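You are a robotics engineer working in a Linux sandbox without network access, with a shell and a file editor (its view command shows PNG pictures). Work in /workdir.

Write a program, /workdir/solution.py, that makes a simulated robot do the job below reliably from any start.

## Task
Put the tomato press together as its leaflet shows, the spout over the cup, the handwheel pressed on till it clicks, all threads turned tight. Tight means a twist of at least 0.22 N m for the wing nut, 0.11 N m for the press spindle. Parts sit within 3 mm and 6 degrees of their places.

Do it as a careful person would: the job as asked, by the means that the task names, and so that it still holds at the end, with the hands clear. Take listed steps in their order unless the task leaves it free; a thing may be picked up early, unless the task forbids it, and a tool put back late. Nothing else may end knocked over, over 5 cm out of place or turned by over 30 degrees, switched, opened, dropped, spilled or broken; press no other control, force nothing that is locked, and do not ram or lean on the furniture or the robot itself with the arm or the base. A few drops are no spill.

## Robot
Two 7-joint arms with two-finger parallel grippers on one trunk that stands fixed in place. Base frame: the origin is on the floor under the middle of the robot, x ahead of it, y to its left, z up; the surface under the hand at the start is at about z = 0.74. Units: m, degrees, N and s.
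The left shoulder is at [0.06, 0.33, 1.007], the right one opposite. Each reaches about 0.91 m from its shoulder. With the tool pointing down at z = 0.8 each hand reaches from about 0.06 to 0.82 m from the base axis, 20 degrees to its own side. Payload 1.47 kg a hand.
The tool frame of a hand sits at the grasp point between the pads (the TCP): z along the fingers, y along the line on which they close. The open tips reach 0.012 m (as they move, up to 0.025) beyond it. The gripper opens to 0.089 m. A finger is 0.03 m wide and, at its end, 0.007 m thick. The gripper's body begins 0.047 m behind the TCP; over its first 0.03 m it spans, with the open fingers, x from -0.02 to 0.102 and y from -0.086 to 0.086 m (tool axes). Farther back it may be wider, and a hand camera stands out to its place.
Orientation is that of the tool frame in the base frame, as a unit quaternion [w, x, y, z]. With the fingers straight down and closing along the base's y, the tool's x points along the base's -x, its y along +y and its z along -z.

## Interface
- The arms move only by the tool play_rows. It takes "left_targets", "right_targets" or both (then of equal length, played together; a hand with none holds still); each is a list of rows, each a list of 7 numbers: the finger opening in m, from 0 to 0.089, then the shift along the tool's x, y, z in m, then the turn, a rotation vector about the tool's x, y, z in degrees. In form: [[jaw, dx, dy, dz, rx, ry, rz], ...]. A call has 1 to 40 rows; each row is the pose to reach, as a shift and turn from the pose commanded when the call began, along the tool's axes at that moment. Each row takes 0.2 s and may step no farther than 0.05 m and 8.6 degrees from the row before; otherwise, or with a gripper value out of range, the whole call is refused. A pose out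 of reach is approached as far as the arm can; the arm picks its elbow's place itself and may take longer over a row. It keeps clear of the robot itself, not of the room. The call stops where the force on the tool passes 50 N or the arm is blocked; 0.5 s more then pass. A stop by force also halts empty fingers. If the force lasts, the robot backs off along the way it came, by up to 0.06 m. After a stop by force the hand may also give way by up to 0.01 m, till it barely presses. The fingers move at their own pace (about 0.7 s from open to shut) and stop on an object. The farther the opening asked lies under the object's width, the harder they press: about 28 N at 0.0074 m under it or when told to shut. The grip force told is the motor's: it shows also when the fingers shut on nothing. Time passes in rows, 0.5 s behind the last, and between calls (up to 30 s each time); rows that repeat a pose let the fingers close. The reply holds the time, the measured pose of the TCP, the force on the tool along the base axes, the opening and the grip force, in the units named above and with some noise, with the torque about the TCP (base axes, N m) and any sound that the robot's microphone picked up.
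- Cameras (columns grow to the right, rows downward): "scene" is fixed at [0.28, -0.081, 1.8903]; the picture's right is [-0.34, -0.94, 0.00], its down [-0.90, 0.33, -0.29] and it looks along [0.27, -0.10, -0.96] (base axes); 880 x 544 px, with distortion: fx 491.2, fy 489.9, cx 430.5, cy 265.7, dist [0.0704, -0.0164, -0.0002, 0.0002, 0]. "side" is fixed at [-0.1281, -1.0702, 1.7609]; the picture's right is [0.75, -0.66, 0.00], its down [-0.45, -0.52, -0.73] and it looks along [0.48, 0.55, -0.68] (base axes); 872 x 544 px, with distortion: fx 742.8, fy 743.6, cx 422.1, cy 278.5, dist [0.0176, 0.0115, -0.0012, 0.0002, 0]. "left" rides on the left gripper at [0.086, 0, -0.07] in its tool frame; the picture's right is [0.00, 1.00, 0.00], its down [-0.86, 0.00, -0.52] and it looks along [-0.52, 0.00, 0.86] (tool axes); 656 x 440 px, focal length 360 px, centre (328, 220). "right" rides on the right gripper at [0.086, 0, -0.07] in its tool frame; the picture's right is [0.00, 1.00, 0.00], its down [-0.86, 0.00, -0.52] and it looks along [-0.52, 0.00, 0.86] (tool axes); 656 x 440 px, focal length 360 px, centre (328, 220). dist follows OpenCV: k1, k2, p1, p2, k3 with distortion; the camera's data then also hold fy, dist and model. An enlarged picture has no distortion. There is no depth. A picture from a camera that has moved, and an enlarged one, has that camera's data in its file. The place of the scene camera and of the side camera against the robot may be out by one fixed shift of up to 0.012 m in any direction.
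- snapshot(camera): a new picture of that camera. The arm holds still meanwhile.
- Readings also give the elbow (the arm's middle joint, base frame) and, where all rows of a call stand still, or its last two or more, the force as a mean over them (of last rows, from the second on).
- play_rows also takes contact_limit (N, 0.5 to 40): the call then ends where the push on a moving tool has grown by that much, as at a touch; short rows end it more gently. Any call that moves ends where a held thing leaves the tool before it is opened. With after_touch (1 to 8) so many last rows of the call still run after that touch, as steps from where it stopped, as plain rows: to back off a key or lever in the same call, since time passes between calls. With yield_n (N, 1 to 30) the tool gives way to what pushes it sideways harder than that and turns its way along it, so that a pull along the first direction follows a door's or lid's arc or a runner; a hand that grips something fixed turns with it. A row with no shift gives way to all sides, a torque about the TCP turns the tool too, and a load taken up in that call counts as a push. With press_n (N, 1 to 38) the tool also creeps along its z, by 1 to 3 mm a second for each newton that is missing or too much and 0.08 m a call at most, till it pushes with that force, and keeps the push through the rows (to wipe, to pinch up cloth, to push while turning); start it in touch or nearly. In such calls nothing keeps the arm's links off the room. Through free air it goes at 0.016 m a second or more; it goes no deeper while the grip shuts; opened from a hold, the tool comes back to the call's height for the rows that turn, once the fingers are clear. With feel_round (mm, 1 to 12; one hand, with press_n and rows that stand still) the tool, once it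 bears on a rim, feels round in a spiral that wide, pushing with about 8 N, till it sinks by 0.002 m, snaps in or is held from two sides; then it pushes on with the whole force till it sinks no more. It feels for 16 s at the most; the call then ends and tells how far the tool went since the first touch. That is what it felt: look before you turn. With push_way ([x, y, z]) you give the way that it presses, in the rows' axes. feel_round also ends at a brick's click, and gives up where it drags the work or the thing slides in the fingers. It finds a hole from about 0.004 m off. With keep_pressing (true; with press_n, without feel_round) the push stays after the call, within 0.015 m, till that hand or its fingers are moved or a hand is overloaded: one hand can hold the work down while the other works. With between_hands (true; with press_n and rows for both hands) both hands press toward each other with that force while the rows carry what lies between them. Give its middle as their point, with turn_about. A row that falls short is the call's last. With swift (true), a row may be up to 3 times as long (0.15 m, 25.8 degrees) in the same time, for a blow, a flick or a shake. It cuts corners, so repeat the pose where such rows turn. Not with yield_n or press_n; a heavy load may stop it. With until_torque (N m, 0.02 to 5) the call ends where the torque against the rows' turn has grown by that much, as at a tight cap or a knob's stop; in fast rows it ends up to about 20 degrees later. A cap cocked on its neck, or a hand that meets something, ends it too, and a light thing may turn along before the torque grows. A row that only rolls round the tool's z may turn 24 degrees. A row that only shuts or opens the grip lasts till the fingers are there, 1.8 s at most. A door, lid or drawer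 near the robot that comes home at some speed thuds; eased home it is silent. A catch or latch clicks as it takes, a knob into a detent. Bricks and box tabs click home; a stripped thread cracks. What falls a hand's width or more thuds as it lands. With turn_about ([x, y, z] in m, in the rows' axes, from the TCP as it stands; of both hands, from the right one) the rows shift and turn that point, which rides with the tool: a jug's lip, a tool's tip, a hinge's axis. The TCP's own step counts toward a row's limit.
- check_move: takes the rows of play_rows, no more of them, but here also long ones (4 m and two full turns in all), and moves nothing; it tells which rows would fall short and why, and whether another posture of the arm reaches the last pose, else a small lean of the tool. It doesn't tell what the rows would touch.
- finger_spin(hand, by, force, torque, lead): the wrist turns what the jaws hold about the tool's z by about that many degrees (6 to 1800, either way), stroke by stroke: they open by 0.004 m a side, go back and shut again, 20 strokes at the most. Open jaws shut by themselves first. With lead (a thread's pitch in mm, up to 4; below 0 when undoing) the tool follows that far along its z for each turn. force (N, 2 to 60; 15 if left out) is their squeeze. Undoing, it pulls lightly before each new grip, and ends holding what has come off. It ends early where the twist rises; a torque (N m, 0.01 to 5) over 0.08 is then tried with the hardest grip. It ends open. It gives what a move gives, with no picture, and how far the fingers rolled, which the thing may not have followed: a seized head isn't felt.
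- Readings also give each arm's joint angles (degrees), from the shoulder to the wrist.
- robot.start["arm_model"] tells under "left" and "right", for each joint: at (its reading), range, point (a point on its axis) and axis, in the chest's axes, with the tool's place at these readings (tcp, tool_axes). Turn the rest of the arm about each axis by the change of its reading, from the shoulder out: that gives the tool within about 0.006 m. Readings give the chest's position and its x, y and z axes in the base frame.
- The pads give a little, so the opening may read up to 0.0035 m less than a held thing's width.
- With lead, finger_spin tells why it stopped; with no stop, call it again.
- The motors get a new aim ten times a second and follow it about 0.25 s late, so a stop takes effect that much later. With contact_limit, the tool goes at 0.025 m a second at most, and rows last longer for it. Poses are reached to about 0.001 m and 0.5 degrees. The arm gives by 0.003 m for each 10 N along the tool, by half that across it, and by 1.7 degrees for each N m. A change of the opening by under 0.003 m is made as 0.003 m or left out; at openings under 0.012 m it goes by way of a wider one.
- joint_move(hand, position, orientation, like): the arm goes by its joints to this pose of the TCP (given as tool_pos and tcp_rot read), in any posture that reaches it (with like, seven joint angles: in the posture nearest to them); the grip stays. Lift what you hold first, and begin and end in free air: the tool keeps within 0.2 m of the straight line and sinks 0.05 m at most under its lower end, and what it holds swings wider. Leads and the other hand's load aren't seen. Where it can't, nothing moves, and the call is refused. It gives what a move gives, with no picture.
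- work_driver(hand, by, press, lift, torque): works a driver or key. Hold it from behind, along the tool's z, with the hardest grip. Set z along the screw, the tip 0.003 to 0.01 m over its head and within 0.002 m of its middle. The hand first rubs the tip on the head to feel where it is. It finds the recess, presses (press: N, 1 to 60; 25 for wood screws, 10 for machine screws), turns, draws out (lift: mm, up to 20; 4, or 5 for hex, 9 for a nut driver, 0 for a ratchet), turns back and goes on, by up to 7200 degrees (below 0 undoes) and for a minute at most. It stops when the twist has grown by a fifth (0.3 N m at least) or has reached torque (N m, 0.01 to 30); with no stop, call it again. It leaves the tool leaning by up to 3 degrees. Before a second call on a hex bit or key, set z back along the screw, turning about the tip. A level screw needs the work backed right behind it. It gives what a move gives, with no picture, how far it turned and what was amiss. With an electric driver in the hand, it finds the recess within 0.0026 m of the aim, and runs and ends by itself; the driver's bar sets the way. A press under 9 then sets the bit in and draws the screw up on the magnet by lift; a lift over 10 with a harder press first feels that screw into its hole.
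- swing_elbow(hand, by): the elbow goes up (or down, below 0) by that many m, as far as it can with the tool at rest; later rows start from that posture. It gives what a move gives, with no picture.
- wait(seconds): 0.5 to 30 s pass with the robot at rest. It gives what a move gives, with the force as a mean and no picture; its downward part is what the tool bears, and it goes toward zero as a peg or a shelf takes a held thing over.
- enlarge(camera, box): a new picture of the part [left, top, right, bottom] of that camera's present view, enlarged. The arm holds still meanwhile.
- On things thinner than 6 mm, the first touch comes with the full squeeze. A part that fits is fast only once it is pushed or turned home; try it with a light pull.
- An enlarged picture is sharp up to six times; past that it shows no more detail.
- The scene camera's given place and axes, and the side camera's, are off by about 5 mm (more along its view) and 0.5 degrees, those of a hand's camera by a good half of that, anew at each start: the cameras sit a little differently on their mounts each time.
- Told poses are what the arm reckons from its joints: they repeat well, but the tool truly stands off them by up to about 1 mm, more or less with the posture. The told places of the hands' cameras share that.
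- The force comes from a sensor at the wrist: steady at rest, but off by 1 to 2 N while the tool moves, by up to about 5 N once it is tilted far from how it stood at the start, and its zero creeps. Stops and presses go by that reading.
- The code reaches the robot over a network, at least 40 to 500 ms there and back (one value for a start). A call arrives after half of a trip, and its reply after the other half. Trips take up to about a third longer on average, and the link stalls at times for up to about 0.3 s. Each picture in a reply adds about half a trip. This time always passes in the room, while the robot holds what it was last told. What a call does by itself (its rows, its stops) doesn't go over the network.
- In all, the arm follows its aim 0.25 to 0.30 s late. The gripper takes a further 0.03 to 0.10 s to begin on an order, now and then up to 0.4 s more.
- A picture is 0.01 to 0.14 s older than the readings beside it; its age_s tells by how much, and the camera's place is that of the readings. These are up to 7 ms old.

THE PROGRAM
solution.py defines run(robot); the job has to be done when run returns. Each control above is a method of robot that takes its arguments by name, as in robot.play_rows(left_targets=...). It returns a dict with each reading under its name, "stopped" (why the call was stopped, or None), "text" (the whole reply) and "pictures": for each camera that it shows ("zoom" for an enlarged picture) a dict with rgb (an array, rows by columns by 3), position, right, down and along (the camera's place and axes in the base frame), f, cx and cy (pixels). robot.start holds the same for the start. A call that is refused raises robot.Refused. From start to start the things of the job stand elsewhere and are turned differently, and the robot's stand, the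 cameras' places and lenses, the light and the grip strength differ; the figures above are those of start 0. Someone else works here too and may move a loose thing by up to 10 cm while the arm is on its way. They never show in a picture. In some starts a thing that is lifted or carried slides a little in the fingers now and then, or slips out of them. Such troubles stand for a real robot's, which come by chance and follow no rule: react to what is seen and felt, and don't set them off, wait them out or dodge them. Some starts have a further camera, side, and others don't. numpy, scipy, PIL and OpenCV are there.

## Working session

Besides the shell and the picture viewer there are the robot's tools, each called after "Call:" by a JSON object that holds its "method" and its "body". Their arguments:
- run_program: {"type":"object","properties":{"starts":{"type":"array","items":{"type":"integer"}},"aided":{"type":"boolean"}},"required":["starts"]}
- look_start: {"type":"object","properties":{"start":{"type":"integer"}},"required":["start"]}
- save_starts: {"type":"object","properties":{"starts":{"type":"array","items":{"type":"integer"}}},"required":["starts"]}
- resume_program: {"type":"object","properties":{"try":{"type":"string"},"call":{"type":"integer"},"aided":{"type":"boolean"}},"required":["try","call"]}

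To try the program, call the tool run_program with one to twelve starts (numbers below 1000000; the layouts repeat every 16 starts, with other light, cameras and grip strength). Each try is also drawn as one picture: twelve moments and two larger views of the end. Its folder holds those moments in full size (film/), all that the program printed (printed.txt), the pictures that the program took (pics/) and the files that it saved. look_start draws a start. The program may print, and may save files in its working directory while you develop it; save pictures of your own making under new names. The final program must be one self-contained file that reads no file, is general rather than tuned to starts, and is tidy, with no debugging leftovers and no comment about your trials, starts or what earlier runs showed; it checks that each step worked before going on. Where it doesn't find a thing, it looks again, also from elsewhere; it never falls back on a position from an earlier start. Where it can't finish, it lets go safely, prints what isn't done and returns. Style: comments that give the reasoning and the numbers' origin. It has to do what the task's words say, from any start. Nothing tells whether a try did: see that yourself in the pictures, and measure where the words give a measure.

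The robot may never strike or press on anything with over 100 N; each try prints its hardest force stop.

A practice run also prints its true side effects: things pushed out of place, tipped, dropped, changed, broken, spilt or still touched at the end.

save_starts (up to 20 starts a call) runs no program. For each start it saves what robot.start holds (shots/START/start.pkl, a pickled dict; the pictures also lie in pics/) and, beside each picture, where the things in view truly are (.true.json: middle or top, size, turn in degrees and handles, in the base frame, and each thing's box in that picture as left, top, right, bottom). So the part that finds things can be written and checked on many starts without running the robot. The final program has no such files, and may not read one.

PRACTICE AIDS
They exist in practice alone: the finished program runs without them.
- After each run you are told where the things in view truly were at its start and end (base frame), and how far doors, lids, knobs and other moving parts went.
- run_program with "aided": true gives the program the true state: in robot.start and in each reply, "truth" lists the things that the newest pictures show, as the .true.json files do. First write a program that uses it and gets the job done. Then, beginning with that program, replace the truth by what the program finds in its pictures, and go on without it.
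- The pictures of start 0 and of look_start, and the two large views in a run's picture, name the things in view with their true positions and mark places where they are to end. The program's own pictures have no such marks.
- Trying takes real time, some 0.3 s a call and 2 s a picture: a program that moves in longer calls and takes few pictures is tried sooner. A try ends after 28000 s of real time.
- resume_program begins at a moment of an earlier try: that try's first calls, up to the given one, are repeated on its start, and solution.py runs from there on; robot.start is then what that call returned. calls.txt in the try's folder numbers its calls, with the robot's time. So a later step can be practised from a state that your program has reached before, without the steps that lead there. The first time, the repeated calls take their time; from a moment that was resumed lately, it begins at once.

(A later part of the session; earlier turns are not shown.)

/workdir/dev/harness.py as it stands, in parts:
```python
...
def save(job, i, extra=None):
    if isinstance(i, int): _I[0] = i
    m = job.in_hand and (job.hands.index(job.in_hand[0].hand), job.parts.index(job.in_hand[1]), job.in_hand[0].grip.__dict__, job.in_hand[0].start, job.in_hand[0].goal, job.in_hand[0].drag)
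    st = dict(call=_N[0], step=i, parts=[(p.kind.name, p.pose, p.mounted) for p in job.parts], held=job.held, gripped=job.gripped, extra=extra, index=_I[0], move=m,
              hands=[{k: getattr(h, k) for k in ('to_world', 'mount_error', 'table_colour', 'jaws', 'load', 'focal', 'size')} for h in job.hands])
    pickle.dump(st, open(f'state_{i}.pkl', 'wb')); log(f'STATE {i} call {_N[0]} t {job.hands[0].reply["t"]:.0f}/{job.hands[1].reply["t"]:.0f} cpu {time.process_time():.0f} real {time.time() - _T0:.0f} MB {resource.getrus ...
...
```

```bash
cd /workdir; ls runs | tail -20; ls runs/038_start116; cat runs/038_start116/log.txt | cut -c1-220 | head -150
```

```text
035_start117
035_start118
035_start119
035_start120
035_start121
036_start116
037_start122
037_start123
037_start124
037_start125
037_start126
037_start127
037_start128
037_start129
037_start130
037_start131
038_start113
038_start116
038_start124
038_start126
calls.txt
film
film.png
log.txt
notes.pkl
pics
printed.txt
s0109_washer_look.jpg
s0113_washer_low.jpg
s0124_washer_held.jpg
s0128_washer_held.jpg
s0145_washer_look.jpg
s0149_washer_low.jpg
s0161_washer_held.jpg
s0165_washer_held.jpg
s0180_washer_look.jpg
s0184_washer_low.jpg
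s0197_washer_held.jpg
s0201_washer_held.jpg
s0216_washer_look.jpg
s0221_washer_low.jpg
s0239_washer_held.jpg
s0245_washer_held.jpg
s0260_base_look.jpg
s0272_washer_look.jpg
s0276_washer_low.jpg
s0294_washer_held.jpg
s0298_washer_held.jpg
s0312_washer_look.jpg
s0319_washer_low.jpg
s0329_washer_held.jpg
s0333_washer_held.jpg
s0351_washer_look.jpg
s0358_washer_low.jpg
s0368_washer_held.jpg
s0372_washer_held.jpg
s0392_washer_look.jpg
s0399_washer_low.jpg
s0417_washer_held.jpg
s0421_washer_held.jpg
s0440_washer_look.jpg
s0447_washer_low.jpg
s0463_washer_held.jpg
s0467_washer_held.jpg
solution.py
[6]   travel left [569. 100. 393.] lack 0 miss [-0.2  0.4 -0.3] slack 180 elbow 563/564 armroom 223 q [ -9  -9  36 111 -14  46  35]
[7] base? 0.4 [ 620.53 -235.66    0.  ] -0.06 red
[8]   travel left [-43.  24. 336.] lack 0 miss [-0.9  0.9 -0.7] slack 38 elbow 462/477 armroom 299 q [ 21  41  44  61 -35  58  14]
[11]   travel left [-139.   -4.  307.] lack 0 miss [ 0.3 -0.4 -0.5] slack 65 elbow 474/500 armroom 307 q [ 19  40  56  73 -44  61 -51]
[14]   unwind [ 23.  39.  56.  62. -42.  69. -54.]
[16]   travel left [-158.  -47.  289.] lack 0 miss [ 0.2  0.9 -1.2] slack 68 elbow 484/484 armroom 340 q [ 60  33   6  74 -42  52  -2]
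[19]   travel left [-97.  81. 311.] lack 0 miss [-0.3  0.  -0.8] slack 193 elbow 544/544 armroom 308 q [ 34  11  12 114 -10   5   8]
[23]   travel left [ 33. 135. 289.] lack 0 miss [ 0.4  0.  -0.1] slack 68 elbow 482/483 armroom 276 q [14 34 22 75 22 46 11]
[26]   travel left [-11. 118. 307.] lack 0 miss [ 0.  -0.   0.3] slack 65 elbow 500/500 armroom 295 q [36 28  4 75  2 52 71]
[28] calibrated left 0.58 [-0.07  0.83  0.78] 0.06 [ 1.    0.38 -1.19] [ 0.04 -0.2   0.08]
[28]    with pads 0.67 [-0.02  0.91  0.76] 0.08 [ 0.53  0.43 -1.03] [ 0.03 -0.13  0.07]
[29]   travel left [-228.  120.  346.] lack 0 miss [ 0.3  0.2 -0.2] slack 152 elbow 557/557 armroom 445 q [ 54   2   9 102 -32  64  75]
[35]   travel left [ 55. 132. 346.] lack 0 miss [-0.  -1.  -0.1] slack 10 elbow 434/437 armroom 301 q [ 39  46   3  41 -24  70  45]
[41]   travel left [ 72. 380. 346.] lack 0 miss [-0.5  0.  -0.7] slack 113 elbow 539/539 armroom 384 q [ 16  14   3  92 -14  46  26]
[47]   travel left [-228.  380.  346.] lack 0 miss [ 0.1 -0.4 -1. ] slack 317 elbow 525/521 armroom 425 q [ 27 -40   9 142 -14  53  41]
[53]   travel left [-370.  795.  359.] lack 0 miss [-1.1 -0.7  0.5] slack 243 elbow 511/537 armroom 460 q [ -2 -44 -31 125 -20  94  24]
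[55]   travel right [ 68.  15. 321.] lack 0 miss [-0.3 -0.   0.7] slack 11 elbow 458/457 armroom 277 q [ 4 40 12 45 -8 96  3]
[58]   travel right [ -83. -100.  307.] lack 0 miss [ 0.7  0.1 -0.5] slack 264 elbow 562/562 armroom 319 q [ -8 -18   5 130  10  43  61]
[61]   travel right [ -57. -141.  289.] lack 0 miss [-0.1  0.1  0.2] slack 264 elbow 564/564 armroom 303 q [  2 -10 -17 128  43  45 -12]
[64]   travel right [-130.  -19.  311.] lack 0 miss [-0.1 -0.5 -0.4] slack 403 elbow 534/535 armroom 358 q [  3 -36  11 159  24   8 -17]
[68]   travel right [-103.  120.  289.] lack 0 miss [-0.6  0.4 -0. ] slack 264 elbow 546/564 armroom 325 q [-32 -24  61 130 -17  36  -6]
[71]   unwind [-27. -24.  54. 122. -14.  46. -13.]
[73]   travel right [-113.   73.  307.] lack 0 miss [-0.2  0.4  0.5] slack 264 elbow 562/562 armroom 337 q [ 25 -18  -2 130  -9  43 -62]
[75] calibrated right 0.62 [-0.08  0.46  0.19] 0.08 [1.55 3.08 0.2 ] [0.03 0.13 0.22]
[75]    with pads 0.7 [-0.18  0.45  0.2 ] 0.08 [ 1.32  2.56 -0.29] [-0.06  0.16  0.23]
[76]   travel right [-228. -120.  346.] lack 0 miss [-0.2 -0.2  0.4] slack 360 elbow 479/480 armroom 446 q [ -2 -55  -3 151   0  52  -5]
[82]   travel right [  72. -120.  346.] lack 0 miss [ 0.4 -0.2 -2.3] slack 142 elbow 550/550 armroom 279 q [  0   8  -3 100   3  41  -4]
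[88]   travel right [  72. -380.  346.] lack 0 miss [-0.9  0.4 -0.1] slack 76 elbow 517/517 armroom 327 q [-23  23  -7  79  21  52 -38]
[94]   travel right [-228. -380.  346.] lack 0 miss [ 0.7  1.  -0.3] slack 264 elbow 554/552 armroom 468 q [-32 -25 -15 130  20  54 -56]
[99]     leaflet score 0.93 at [170. 168.  56.] lean 0
[99]     rack score 0.84 at [ -30. -322.   74.] lean 0
[99]     pan score 0.83 at [ 40. 290.  12.] lean 0
[99]     tray score 0.80 at [  1. 486.  18.] lean 0
[99]     basket score 0.94 at [-251.  -20.   72.] lean 0
[99]     handwheel score 0.69 at [ 280. -132.   17.] lean 0
[99]     plate score 0.80 at [  49. -185.   42.] lean 0
[99]     crossbeam score 0.91 at [110.  -5.  16.] lean 0
[99]     cup score 0.93 at [-198.  169.   30.] lean 0
[99]     sieve score 0.77 at [-258.  304.   21.] lean 0
[99]     tube score 0.93 at [  42. -298.   74.] lean 0
[99]     tube score 0.91 at [ -14. -296.   74.] lean 0
[99]     washer score 0.95 at [ -85. -295.   33.] lean 0
[99]     washer score 0.94 at [ -86. -349.   33.] lean 0
[99]     pad score 0.93 at [ -72. -214.    9.] lean 0
[99]     spindle score 0.50 at [-260. -258.   13.] lean 80
[99]     wing nut score 0.82 at [ 135. -269.   11.] lean 0
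[99]     wing nut score 0.81 at [-309. -324.   11.] lean 0
[99] survey [('base', [0.0, 0.0], 0), ('leaflet', [169.0, 167.0], 0), ('rack', [-30.0, -324.0], -1), ('pan', [40.0, 289.0], 9), ('tray', [2.0, 486.0], 0), ('basket', [-252.0, -20.0], 0), ('handwheel', [280.0, -133.0], 0)
[99] idle [0.0, 0.1]
[101]   travel right [ -84. -295.  166.] lack 0 miss [-0.1  0.   0.2] slack 185 elbow 542/542 armroom 246 q [-29  12   6 112  -2  55 101]
[104]   travel right [-101. -288.  124.] lack 0 miss [ 0.4 -0.6 -0.1] slack 213 elbow 540/541 armroom 212 q [-38  13  16 119  -5  49   4]
[107]   travel right [ -84. -295.  166.] lack 0 miss [-0.2  0.7  0.4] slack 185 elbow 541/542 armroom 245 q [-49  14  28 112  -8  56 -94]
[109]   seen washer share 0.97 moved by [-0.   0.4  0. ] lean 0.0 foot [ -84.4 -294.6   30.8]
[109] first right False [-290.  120.    0.]
[111]   travel right [ -84. -295.   87.] lack 0 miss [-0.1 -0.6 -0.2] slack 203 elbow 525/526 armroom 171 q [-38  20  16 116  -8  44  14]
[113]   low look share 0.98 shift [-0.1  0.2  0. ]
[121]   gripped 24.4 G 22.0 (want 25) miss [ 0.  -0.   0.9] force [0.1 1.8 0. ]
[124]      start 0 share 0.87 slide -1.1 x [-0.1  0.  -0.  -1.1 -0.   0.7]
[124]      start 4 share 0.59 slide 1.2 x [-0.1  0.  -0.1 -2.8  0.  -0.4]
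[124]      start 8 share 0.40 slide 7.9 x [-0.  -0.  -0.  -0.1  0.   0.2]
[124]      start 12 share 0.30 slide 10.8 x [-0.1  0.  -0.  -1.2 -0.   0. ]
[124]      start 16 share 0.15 slide 15.2 x [-0.  -0.  -0.  -0.8 -0.  -0. ]
[124]      start 20 share 0.25 slide 19.7 x [-0.  -0.  -0.  -0.3  0.  -0.1]
[124]   held slide -1.1 width 24.4 F [-0.2  0.1 -0.3]
[126]   travel right [-290.  120.   56.] lack 0 miss [0.2 1.1 0.4] slack 377 elbow 562/563 armroom 191 q [-10  -5  49 154   9  30 -13]
[128]      start 0 share 0.79 slide -0.7 x [-0.   0.1 -0.  -0.7 -0.  -0.8]
[128]      start 4 share 0.59 slide 1.2 x [-0.1  0.  -0.1 -2.8 -0.  -0.4]
[128]      start 8 share 0.37 slide 7.8 x [-0.  -0.  -0.  -0.2  0.   0.2]
[128]      start 12 share 0.23 slide 11.3 x [-0.   0.  -0.  -0.7 -0.   0. ]
[128]      start 16 share 0.13 slide 16.5 x [ 0.  -0.   0.   0.5  0.   0.1]
[128]      start 20 share 0.18 slide 19.6 x [-0.   0.  -0.  -0.4 -0.  -0.2]
[128]   held slide -0.7 width 24.4 F [-0.4  0.1 -0.2]
[132]   set down at 4.4
[135]   travel right [-298.  136.   94.] lack 0 miss [ 0.8 -0.2 -0.4] slack 366 elbow 545/565 armroom 236 q [-24 -23  67 150  32  43  78]
[138]   unwind [-17. -36.  41. 117.  23.  92.  79.]
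[140]   travel right [-304.  109.   94.] lack 0 miss [-0.6  0.6  0.7] slack 387 elbow 563/564 armroom 230 q [ 26 -14  14 156   6  38  -4]
[143]   travel right [-277.  108.   94.] lack 0 miss [ 0.7  0.1 -0.1] slack 366 elbow 565/565 armroom 227 q [  35  -10    0  152    0   38 -103]
[145]   seen washer share 0.96 moved by [-0.6 -0.9 -0. ] lean 0.0 foot [-290.6  119.1   -0. ]
[145] VAR right 0 3
[147]   travel right [-285.  123.   61.] lack 0 miss [-0.5 -0.2 -0.1] slack 371 elbow 563/563 armroom 196 q [ 26  -4  13 153   2  31  -2]
[149]   low look share 0.95 shift [ 0.1  0.2 -0. ]
[154]   skim at [-0.3 -0.2 -1.7] F [-0.3  0.  -0.2]
[156]    nip 1 opening 24.9 G 2.2
[158]    nip 1.2 opening 24.9 G 2.6
[158]   gripped 24.9 G 2.6 (want 25) miss [-0.3 -0.   1.5] force [-0.2 -0.3  0. ]
[161]      start 0 share 0.90 slide -0.0 x [-0.   0.1  0.  -0.  -0.  -0. ]
[161]      start 4 share 0.85 slide 1.2 x [-0.1  0.  -0.1 -2.8 -0.  -2. ]
[161]      start 8 share 0.23 slide 7.9 x [-0.  -0.  -0.  -0.1  0.  -0.2]
[161]      start 12 share 0.22 slide 11.6 x [-0.   0.  -0.  -0.4 -0.  -0.2]
[161]      start 16 share 0.08 slide 15.5 x [-0.  -0.  -0.  -0.5  0.  -0.2]
[161]      start 20 share 0.18 slide 20.1 x [ 0.  -0.   0.   0.1  0.   0.2]
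[161]   held slide -0.0 width 24.9 F [-0.5 -0.1 -0.2]
[162]   travel right [-285.  -26.  261.] lack 0 miss [ 0.3  0.4 -0.5] slack 330 elbow 528/528 armroom 365 q [ 19 -39  -4 145  -3  74 -22]
[162]   carried 24.9 2.9
[163]   travel right [-285.  123.   60.] lack 0 miss [-0.  -0.1  0.1] slack 371 elbow 563/563 armroom 194 q [ 25  -4  14 153   2  31  -2]
[165]      start 0 share 0.90 slide -0.0 x [-0.   0.1 -0.  -0.  -0.  -0.1]
[165]      start 4 share 0.86 slide 1.2 x [-0.1  0.  -0.1 -2.8  0.  -2. ]
[165]      start 8 share 0.27 slide 8.3 x [ 0.   0.   0.   0.3 -0.   0.1]
[165]      start 12 share 0.21 slide 11.4 x [-0.  -0.  -0.  -0.6  0.  -0.2]
[165]      start 16 share 0.11 slide 15.6 x [-0.  -0.  -0.  -0.4  0.  -0.2]
[165]      start 20 share 0.18 slide 20.1 x [ 0.  -0.   0.   0.1  0.   0.1]
[165]   held slide -0.0 width 24.9 F [-0.3 -0.2 -0.1]
[169]   set down at 0.3
[171]   OK
[172]   travel right [-299.  135.   94.] lack 0 miss [ 0.2 -0.1 -0.3] slack 367 elbow 564/565 armroom 231 q [ 15 -11  27 152   8  38  97]
[175]   travel right [-304.  108.   94.] lack 0 miss [-0.2  0.2 -0. ] slack 388 elbow 564/564 armroom 229 q [ 27 -14  12 156   5  38  -4]
[178]   travel right [-277.  107.   94.] lack 0 miss [ 0.2 -0.4  0.4] slack 367 elbow 565/565 armroom 227 q [  37  -10   -2  152    0   38 -102]
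[180]   seen washer share 0.95 moved by [ 0.2 -0.5 -0. ] lean 0.0 foot [-290.4  118.6   -0. ]
[180] VAR right 0 3
[182]   travel right [-285.  123.   61.] lack 0 miss [-0.1  0.2 -0.3] slack 371 elbow 563/563 armroom 195 q [ 28  -4  10 153   2  31  -4]
[184]   low look share 0.92 shift [ 0.   0.2 -0. ]
[188]   skim at [-0.1 -0.3 -1.8] F [-0.2  0.1 -0.1]
[190]    nip 1 opening 24.4 G 2.2
[192]    nip 1.2 opening 24.4 G 2.0
[194]    nip 1.4 opening 24.4 G 2.9
[194]   gripped 24.4 G 2.9 (want 25) miss [-0.3  0.   1.5] force [-0.2 -0.1 -0.2]
[197]      start 0 share 0.89 slide -0.1 x [-0.   0.1 -0.  -0.1 -0.   0.2]
[197]      start 4 share 0.86 slide 1.2 x [-0.1  0.  -0.1 -2.8 -0.  -2. ]
[197]      start 8 share 0.27 slide 8.4 x [ 0.   0.   0.   0.4 -0.   0.6]
[197]      start 12 share 0.19 slide 11.6 x [-0.  -0.  -0.  -0.4  0.  -0.1]
[197]      start 16 share 0.11 slide 15.6 x [-0.  -0.  -0.  -0.4  0.  -0.2]
[197]      start 20 share 0.15 slide 20.1 x [ 0.   0.   0.   0.1 -0.   0.2]
[197]   held slide -0.1 width 24.4 F [-0.3 -0.1 -0.2]
[198]   travel right [-285.  -27.  261.] lack 0 miss [-0.4  0.   0.2] slack 330 elbow 528/528 armroom 365 q [ 20 -39  -5 145  -3  74 -24]
[198]   carried 24.4 2.9
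[199]   travel right [-285.  123.   60.] lack 0 miss [ 0.2  0.2 -0.3] slack 371 elbow 563/563 armroom 194 q [ 26  -4  13 153   1  30  -3]
[201]      start 0 share 0.93 slide -0.1 x [-0.   0.1 -0.  -0.1 -0.   0.1]
[201]      start 4 share 0.84 slide 1.2 x [-0.1  0.  -0.1 -2.8 -0.  -2.1]
[201]      start 8 share 0.28 slide 8.5 x [ 0.  -0.   0.   0.5  0.   0.5]
[201]      start 12 share 0.19 slide 11.5 x [-0.  -0.  -0.  -0.5  0.  -0.2]
[201]      start 16 share 0.08 slide 15.8 x [-0.  -0.  -0.  -0.2  0.  -0.1]
[201]      start 20 share 0.14 slide 20.1 x [ 0.  -0.   0.   0.1  0.   0.2]
[201]   held slide -0.1 width 24.4 F [-0.3  0.  -0.3]
[205]   set down at 0.2
[207]   OK
[208]   travel right [-299.  134.   94.] lack 0 miss [0.9 0.3 0.3] slack 368 elbow 564/565 armroom 231 q [ 16 -10  25 152   8  38  97]
[211]   travel right [-304.  108.   94.] lack 0 miss [-0.3 -0.2 -0. ] slack 388 elbow 564/564 armroom 230 q [ 28 -14  11 156   4  38  -3]
[214]   travel right [-277.  107.   94.] lack 0 miss [0.  0.  0.1] slack 368 elbow 565/565 armroom 227 q [  38  -10   -2  152   -1   37 -102]
[216]   seen washer share 0.96 moved by [-0.2  0.1  0. ] lean 0.0 foot [-290.6  118.6    0. ]
[216] VAR right 12 1
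[219]   travel right [-285.  114.   64.] lack 0 miss [0.2 0.5 0.5] slack 385 elbow 563/564 armroom 210 q [ 12  -6  30 155 -17  30  96]
[221]   low look share 0.97 shift [-0.1  0.1  0. ]
[226]   skim at [ 0.4  0.2 -1.7] F [-0.5  0.1  0.5]
[228]    nip 1 opening 24.9 G 0.6
[230]    nip 1.2 opening 24.0 G 1.1
[232]    nip 1.4 opening 24.0 G 0.0
[234]    nip 1.7 opening 24.0 G 2.5
[236]    nip 2 opening 24.0 G 3.1
[236]   gripped 24.0 G 3.1 (want 25) miss [-0.1 -0.   1.5] force [-0.8 -0.1  1.1]
[239]      start 0 share 0.57 slide 1.9 x [ 0.1 -0.   0.1  1.9  0.   1.7]
```

```bash
cd /workdir; ls runs/038_start116/film runs/038_start116/pics | head -60; sed -n 100,135p runs/038_start116/calls.txt | cut -c1-260; cat runs/038_start116/printed.txt | tail -20 | cut -c1-400
```

```text
runs/038_start116/film:
00_0s.png
01_41s.png
02_74s.png
03_102s.png
04_143s.png
05_248s.png
06_350s.png
07_487s.png
08_690s.png
09_830s.png
10_989s.png
11_1133s.png

runs/038_start116/pics:
000_left.json
000_left.png
000_right.json
000_right.png
000_scene.json
000_scene.png
000_side.json
000_side.png
009_left.json
009_left.png
013_zoom.json
013_zoom.png
017_zoom.json
017_zoom.png
023_zoom.json
023_zoom.png
028_zoom.json
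028_zoom.png
029_zoom.json
029_zoom.png
033_zoom.json
033_zoom.png
037_zoom.json
037_zoom.png
041_zoom.json
041_zoom.png
042_zoom.json
042_zoom.png
043_zoom.json
043_zoom.png
044_zoom.json
044_zoom.png
048_zoom.json
048_zoom.png
049_zoom.json
049_zoom.png
050_zoom.json
050_zoom.png
051_zoom.json
051_zoom.png
055_zoom.json
055_zoom.png
056_zoom.json
056_zoom.png
057_zoom.json
100 193.6 s play_rows
101 195.9 s play_rows
102 197.2 s play_rows
103 197.5 s enlarge
104 202.4 s play_rows
105 203.7 s play_rows
106 204.1 s enlarge
107 209.0 s play_rows
108 210.3 s play_rows
109 210.7 s enlarge
110 214.7 s play_rows
111 222.3 s play_rows
112 223.6 s play_rows
113 223.9 s enlarge
114 225.6 s play_rows
115 227.1 s play_rows
116 228.5 s play_rows
117 231.8 s play_rows
118 233.3 s play_rows
119 234.8 s play_rows
120 236.3 s play_rows
121 238.3 s play_rows
122 240.8 s play_rows
123 242.1 s play_rows
124 242.4 s enlarge
125 247.9 s play_rows
126 250.7 s play_rows
127 252.0 s play_rows
128 252.3 s enlarge
129 254.2 s play_rows
130 255.7 s play_rows
131 257.1 s play_rows
132 260.6 s play_rows
133 262.1 s play_rows
134 264.0 s play_rows
135 268.7 s play_rows
```

View /workdir/runs/038_start116/film.png

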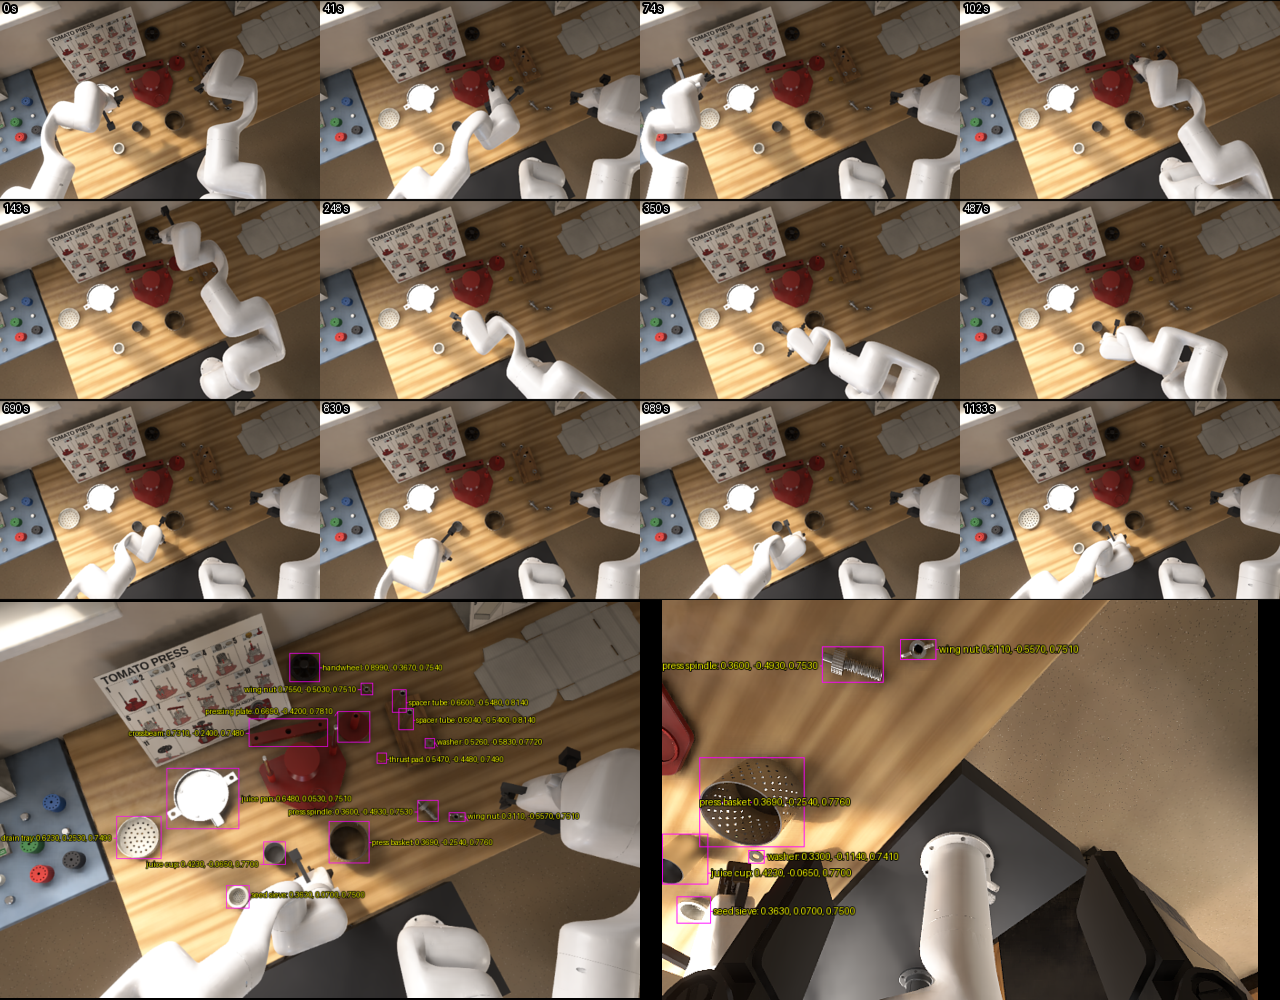

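```bash
cd /workdir; python3 - <<'E'
from PIL import Image
import glob
d='runs/038_start116/'
ims=[Image.open(d+'film/'+n) for n in ('03_102s.png','04_143s.png','05_248s.png','06_350s.png','08_690s.png','11_1133s.png')]
print(ims[0].size)
W,H=ims[0].size
out=Image.new('RGB',(1500,1000))
for i,im in enumerate(ims):
    c=im.crop((int(W*.54),int(H*.18),int(W*.76),int(H*.5))).resize((500,450),Image.LANCZOS)
    c=c.point(lambda v:min(255,int(v*2.2)))
    out.paste(c,((i%3)*500,(i//3)*460))
out.save('pics/m.png')
a=[Image.open(d+n) for n in ('s0113_washer_low.jpg','s0124_washer_held.jpg')]
print([x.size for x in a])
out=Image.new('RGB',(sum(x.size[0] for x in a),max(x.size[1] for x in a)))
x0=0
for x in a: out.paste(x,(x0,0)); x0+=x.size[0]
out.save('pics/m2.png')
E
ls runs/038_start116/pics | sed -n 60,140p | tr '\n' ' '
```

```text
(640, 400)
[(656, 440), (656, 440)]
076_zoom.png 080_zoom.json 080_zoom.png 083_zoom.json 083_zoom.png 085_zoom.json 085_zoom.png 088_zoom.json 088_zoom.png 095_zoom.json 095_zoom.png 099_zoom.json 099_zoom.png 100_zoom.json 100_zoom.png 101_zoom.json 101_zoom.png 102_zoom.json 102_zoom.png 106_zoom.json 106_zoom.png 107_zoom.json 107_zoom.png 108_zoom.json 108_zoom.png 109_zoom.json 109_zoom.png 112_zoom.json 112_zoom.png 113_zoom.json 113_zoom.png 114_zoom.json 114_zoom.png 116_zoom.json 116_zoom.png 119_zoom.json 119_zoom.png 120_zoom.json 120_zoom.png 121_zoom.json 121_zoom.png 122_zoom.json 122_zoom.png 127_zoom.json 127_zoom.png 130_zoom.json 130_zoom.png 134_zoom.json 134_zoom.png 139_zoom.json 139_zoom.png 151_zoom.json 151_zoom.png 156_zoom.json 156_zoom.png 166_zoom.json 166_zoom.png 172_zoom.json 172_zoom.png 175_zoom.json 175_zoom.png 180_zoom.json 180_zoom.png 193_zoom.json 193_zoom.png 197_zoom.json 197_zoom.png 207_zoom.json 207_zoom.png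 211_zoom.json 211_zoom.png 214_zoom.json 214_zoom.png 218_zoom.json 218_zoom.png 233_zoom.json 233_zoom.png 237_zoom.json 237_zoom.png 247_zoom.json 247_zoom.png 
```

View /workdir/pics/m.png

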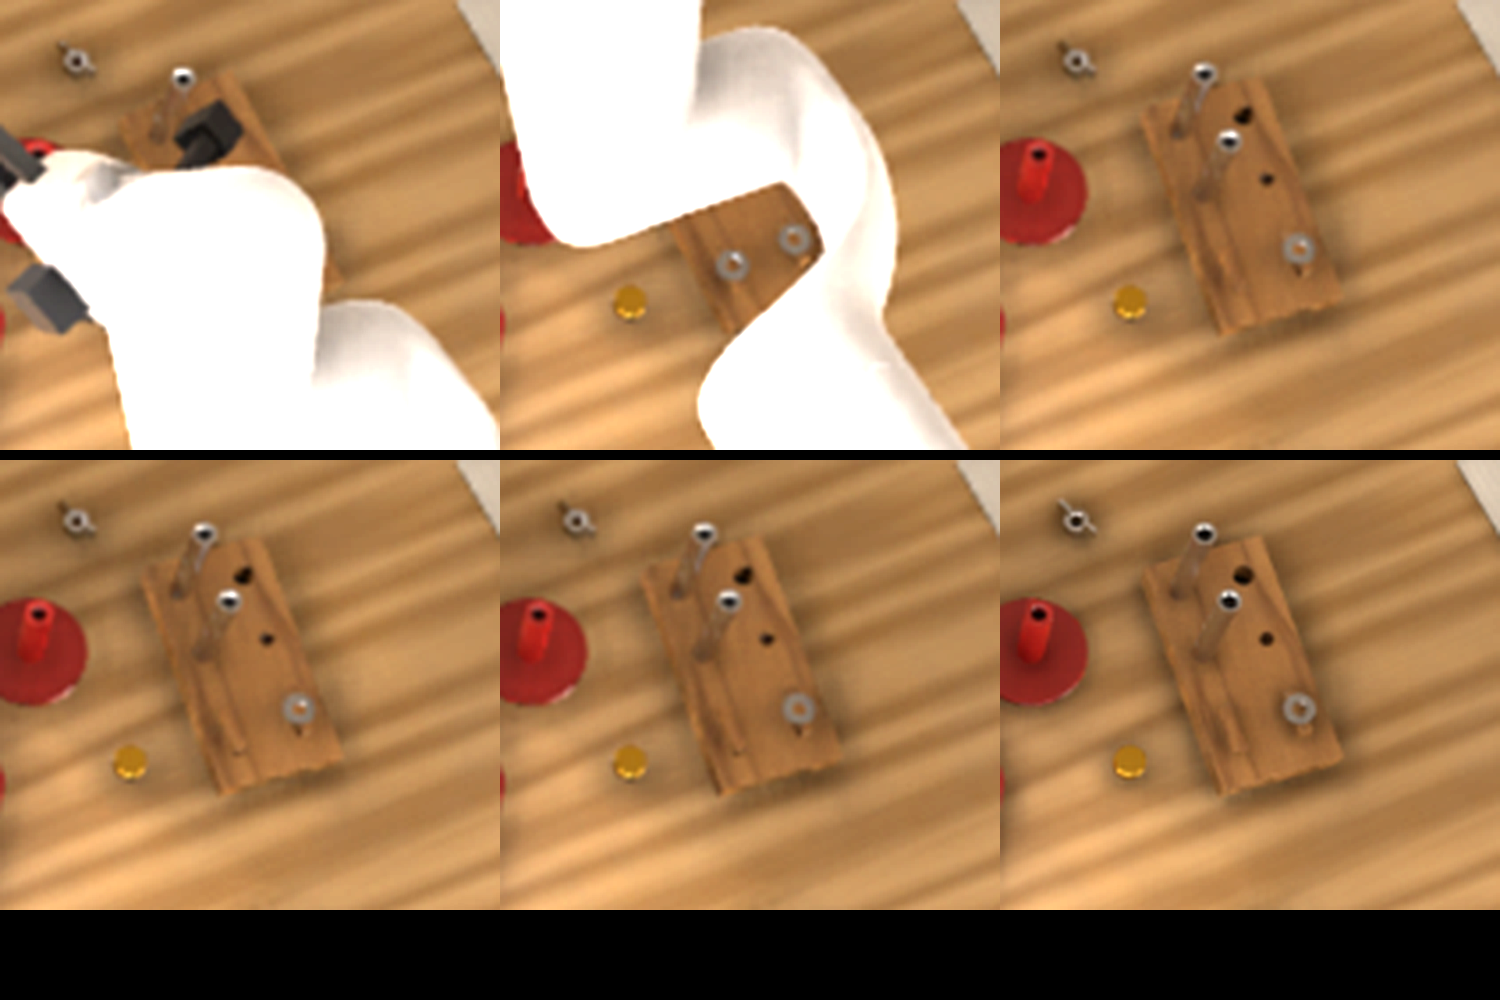

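View /workdir/pics/m2.png

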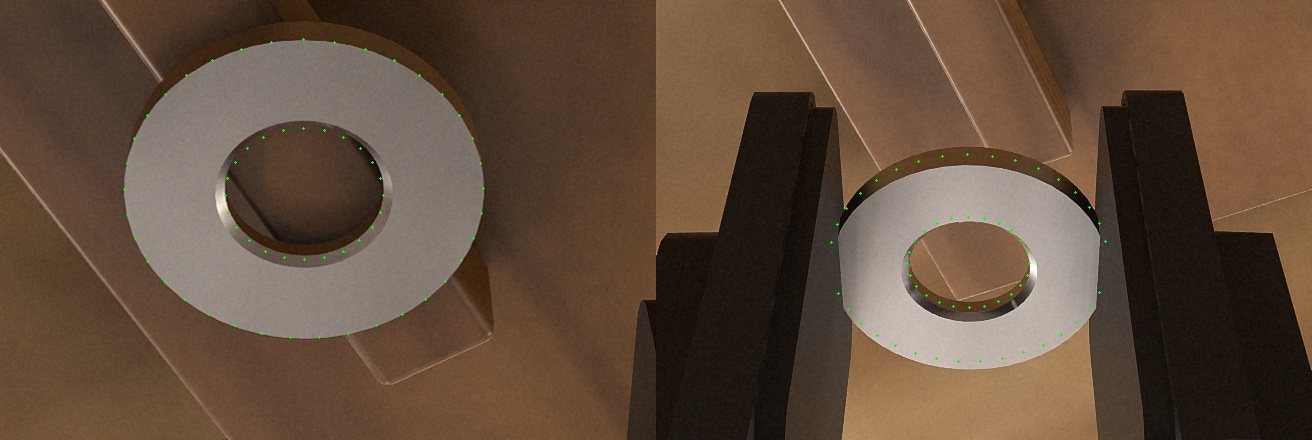

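```bash
cd /workdir; cat src/e_plan.py
```

```text
# ---------------------------------------------------------------------------------------------
# Planning. Once the base is found, the world frame is its frame: x away from the robot, y along
# the line of the rods.
# ---------------------------------------------------------------------------------------------
WORK_AREA = (-40, -50), np.array([420, 640])   # middle and half sizes of the bench, as far as the hands reach
LIFT = 35.0      # this much higher, the fingers are clear of the part in any grip
RELEASE = 5.0    # the jaws open by this much to let go
FIRST_TURN = 15  # a threaded part has to be turned at least this far either way of its goal before it is let go
MOST_TILT = 63   # of the fingers; any flatter, and the wrist would come down on the table
EASY = 6.0       # a plan of this cost, from tilt, stretch and tight room, is good enough not to look for a detour
# The wall behind the table, and room for whatever the neighbours keep on either side.
SURROUNDINGS = [block((390, 600), (-2000, 2000), (0, 1500)), block((-200, 400), (600, 2000), (0, 130)),
                block((130, 400), (-2000, -610), (0, 330))]
ROOM = [block((-460, 400), (-2000, 590), (-100, 0)), *SURROUNDINGS]


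class Obstacles:
    def __init__(self, parts, solids=()):
        solids = [*solids, *((part.pose @ solid[0], *solid[1:]) for part in parts for solid in part.kind.solids)]
        frames, self.half, self.radius, self.bore = (np.array(column, float) for column in zip(*solids))
        self.frames = inv(frames)

    def clearance(self, balls):
        """The least distance between any of the balls (x, y, z, radius) and any solid."""
        local = self.frames[:, :3, :3] @ balls[:, :3].T + self.frames[:, :3, 3:]
        x, y, z = (abs(local) - self.half[..., None]).transpose(1, 0, 2)

        def combined(a, b):
            return np.hypot(np.maximum(a, 0), np.maximum(b, 0)) + np.minimum(np.maximum(a, b), 0)

        across = np.maximum(combined(x, y) - self.radius[:, None], self.bore[:, None] - np.hypot(x, y))
        return (combined(across, z) - balls[:, 3]).min()


@dataclass
class Move:
    cost: float
    hand: 'Hand'
    grip: Grip
    start: np.ndarray         # the part's pose when taken and when put down, each turned about
    goal: np.ndarray = None   # its own axis the way that suits the hand
    drag: tuple = None        # length and turn, if the part is slid rather than carried
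    aside: bool = False       # it only goes to another place on the table


def alike(kind, frame):
    """All the poses in which the part is the same as at `frame`, in steps of 15 degrees for round ones."""
    ends = [frame, frame @ pose(2 * kind.middle, (0, 180, 0))] if kind is TUBE else [frame]
    return np.array([end @ upright(yaw=yaw) for end in ends for yaw in range(0, 360, kind.repeat or 15)])


def turned_rests(kind, rest, step=None):
    """The rest pose at all yaws that differ; by default in steps that move the part's far points by 3 mm."""
    span = 360 if 3 < lean_of(rest) < 177 else kind.repeat or 1
    return [upright(yaw=yaw) @ rest for yaw in np.arange(0, span, step or min(10, np.degrees(3 / kind.radius)))]


def holdable(grip, frames, opening):
    """Those poses of a part in which the fingers point down, more or less, and stay 1 mm off the table."""
    balls, rows = gripper_balls(opening, tip_length(grip.width)), frames[:, 2] @ grip.tool
    lowest = (rows[:, :3] @ balls[:, :3].T - balls[:, 3]).min(1) + rows[:, 3]
    return frames[(rows[:, 2] < -np.cos(np.radians(MOST_TILT))) & (lowest > 1)]


def easiest(hand, grip, frames, opening, hover, others, budget, spin=0):
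    """Of the poses `frames` of a part, the one where the hand holds it most easily, and can also
    turn it by `spin` either way: (cost, pose) or None."""
    ranked = []
    for frame in holdable(grip, frames, opening):
        tools = [frame @ grip.tool, *(frame @ upright(yaw=angle) @ grip.tool for angle in (spin, -spin) if spin)]
        slack = min(hand.reach_left(raised(tool, height)) for tool in tools for height in (0, hover))
        twist = max(abs(hand.twist(tool)) for tool in tools)
        if slack > 2 and twist < 150:
            cost = 4 * (1 + tools[0][2, 2]) + max(0, 1 - slack / 25) ** 2 + (twist / 200) ** 2
            ranked.append((cost + EASY * hand.mishaps_at(tools[0]), frame, tools))
    gripper, best = gripper_balls(opening, tip_length(grip.width)), None
    for cost, frame, tools in sorted(ranked, key=lambda entry: entry[0]):
        if cost >= budget:
            break
        balls = np.vstack([placed_balls(tool, gripper) for tool in tools])
        postures = [hand.posture(tool) for tool in tools] if others.clearance(balls) > 0.5 else [None]
        if any(joints is None for joints in postures):
            continue
        arm_room = min(others.clearance(hand.arm_balls(joints)) for joints in postures)
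        # Where the sixth joint nears 0 the wrist's axes line up, and small moves wind them up.
        cost += 2 * max(0, 1 - arm_room / 30) ** 2 + 2 * max(0, 1 - min(joints[5] for joints in postures) / 25)
        if arm_room > 10 and cost < budget:
            # The way in and out is straight up, and the pan and the beam overhang what lies beside the press.
            room = others.clearance(np.vstack([balls + (0, 0, height, 0) for height in range(0, 130, 10)]))
            cost += 2 * max(0, 1 - room / 8) ** 2
            if room > 0.5 and cost < budget:
                best, budget = (cost, frame), cost
    return best


def ways_to_take(hands, part, grips, obstacles):
    """The easiest moves without a goal for each grip and hand, the easiest first."""
    kind, moves = part.kind, []
    starts = alike(kind, part.pose)
    itself = Obstacles([Part(kind, np.eye(4))])   # known to a few tenths of a mm, like the table
    grips = [grip for grip in grips if len(holdable(grip, starts, grip.gap)) and itself.clearance(grip.balls()) > 0.7]
    for grip, hand in itertools.product(sorted(grips, key=lambda grip: grip.cost), hands):
        # Ways far worse than the best can still be the only ones that suit the goal, but there is a limit.
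        budget = min([move.cost + 8 for move in moves] + [20]) - grip.cost
        take = easiest(hand, grip, starts, grip.gap, LIFT, obstacles, budget)
        if take:
            moves.append(Move(grip.cost + take[0], hand, grip, take[1]))
    return sorted(moves, key=lambda move: move.cost)


def completed(takes, kind, goals, hover, obstacles, spin=0):
    """The easiest of `takes` that can also lower the part from `hover` above one of `goals`, or None."""
    best, goals = None, np.vstack([alike(kind, goal) for goal in goals])
    for take in takes:
        budget = (best.cost if best else 25) - take.cost
        put = budget > 0 and easiest(take.hand, take.grip, goals, take.grip.width + RELEASE, hover, obstacles, budget, spin)
        if put:
            best = Move(take.cost + put[0], take.hand, take.grip, take.start, put[1])
    return best


def plan_move(hands, part, goals, hover, others):
    """The easiest way for one hand to take the part and mount it, or None."""
    obstacles, grips = Obstacles(others, SURROUNDINGS), [grip for grip in part.kind.grips if grip.final]
    spin = FIRST_TURN if part.kind in (NUT, SPINDLE) else 0
    return completed(ways_to_take(hands, part, grips, obstacles), part.kind, goals, hover, obstacles, spin)


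def free_spots(kind, rest, obstacles):
    """Places on the table between the robot and the press for a part lying like this: (cost, pose), the best first."""
    spots = []
    for x, y, frame in itertools.product(range(-290, -60, 30), range(-450, 451, 30), turned_rests(kind, rest, 45)):
        spot = shifted(frame, (x, y, 0))
        room = obstacles.clearance(placed_balls(spot, kind.outline) * (1, 1, 0, 1) + (0, 0, 5, 0))
        if room > 15:
            spots.append((max(0, 60 - room) / 20 + np.hypot(x + 220, y) / 200, spot))
    return sorted(spots, key=lambda entry: entry[0])


def loose_grips(part):
    """Grips at any tilt along those of the part's waists that lie within 12 degrees of level."""
    grips = []
    for place, width in part.kind.waists:
        place = part.pose @ place
        if abs(place[2, 1]) < 0.2:
            places = [inv(part.pose) @ upright(*place[:3, 3], heading(place[:3, 1]) + side) for side in (90, -90)]
            grips += pinches(places, width, width + 14, (8.5, 6, 4), (-45, -30, -15, 0, 15, 30, 45, 55, 62), -1, 1.0)
    return grips


def plan_stopover(hands, part, goals, hover, others, twice=True):
    """A move to a free spot of the table that brings the part nearer to being mounted, or None.

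    It serves to change hands, to trade a cramped or far-reaching grip for a proper one, or to stand a
    fallen part up. Where that fails, it lays the part so that a second such move can do it."""
    kind, obstacles = part.kind, Obstacles(others, SURROUNDINGS)
    takes, fallen = ways_to_take(hands, part, kind.grips + loose_grips(part), obstacles), lean_of(part.pose)
    for second in (False, True)[:1 + twice] if takes else ():
        for lean in [lean for lean in kind.rests if not second or lean > 45]:
            best, rest = None, kind.lying(lean)
            # If the fingers touch down before the part does, it may drop by a few mm.
            fitting = [take for take in takes if len(holdable(take.grip, alike(kind, raised(rest, 6)), take.grip.gap))]
            for cost, spot in free_spots(kind, rest, obstacles)[:60 if twice and not second else 16] if fitting else ():
                there = completed(fitting, kind, [raised(spot, 6)], LIFT, obstacles)
                if not there:
                    continue
                plan = functools.partial(plan_stopover, twice=False) if second else plan_move
                onward = plan(hands, Part(kind, spot), goals, hover, others)
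                if onward or lean < fallen - 35 and not second:
                    there.cost += cost + (onward.cost if onward else EASY)
                    there.goal, there.aside = raised(there.goal, -6), True
                    best = there if best is None or there.cost < best.cost else best
                if best and (second or best.cost < takes[0].cost + cost + EASY + 5 * (fallen > 45)):
                    break
            if best:
                return best
    return None


def trailing(take, length, turn):
    """The beam's poses as its gripped end is drawn `length` mm, `turn` degrees off its axis, and it swings in behind."""
    end = take.start @ upright(0, take.grip.tool[1, 3])
    way = upright(yaw=turn)[:3, :3] @ unit(end[:3, 3] - take.start[:3, 3])
    return [shifted(end @ upright(yaw=turn * share), way * length * share) @ inv(end) @ take.start
            for share in np.linspace(0, 1, int(length / 15))[1:]]


def plan_drag(hands, part, goals, hover, others):
    """A way to slide the beam out of a gap, to where a hand can take it by its middle, or None."""
    obstacles = Obstacles(others, SURROUNDINGS)
    takes = ways_to_take(hands, part, BEAM_DRAGS, obstacles)
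    # The best grip at either end for either hand: the others would meet the same things on the way.
    takes = {(take.hand, round(take.start[1, 1] * np.sign(take.grip.tool[1, 3]))): take for take in takes[::-1]}.values()
    best = None
    for take, turn, length in itertools.product(takes, (0, 15, -15, 30, -30, 45, -45), (120, 170, 240, 320)):
        hand, grip, cost = take.hand, take.grip, take.cost + length / 300
        path = trailing(take, length, turn)
        balls = np.vstack([BEAM.outline, grip.balls()])
        if best and cost > best.cost or min(hand.reach_left(frame @ grip.tool) for frame in path) < 2:
            continue
        room = min(obstacles.clearance(placed_balls(frame, balls)) - min(5, k) for k, frame in enumerate(path))
        joints = [hand.posture(frame @ grip.tool) for frame in path[::2]] if room > 0 else [None]
        if all(q is not None and obstacles.clearance(hand.arm_balls(q)) > 15 for q in joints):
            onward = plan_move(hands, Part(BEAM, path[-1]), goals, hover, others)
            if onward and (best is None or cost + onward.cost < best.cost):
                best = Move(cost + onward.cost, hand, grip, take.start, path[-1], (length, turn), True)
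    return best


def plan_next(hands, part, goals, hover, others):
    """The next move with this part: straight to its place, or aside first if that is easier. None if there is neither."""
    moves = []
    for planner in (plan_move, plan_drag, plan_stopover) if part.kind is BEAM else (plan_move, plan_stopover):
        if all(move.cost > EASY and not move.aside for move in moves):
            moves += filter(None, [planner(hands, part, goals, hover, others)])
    return min(moves, key=lambda move: move.cost + 2 * move.aside, default=None)
```

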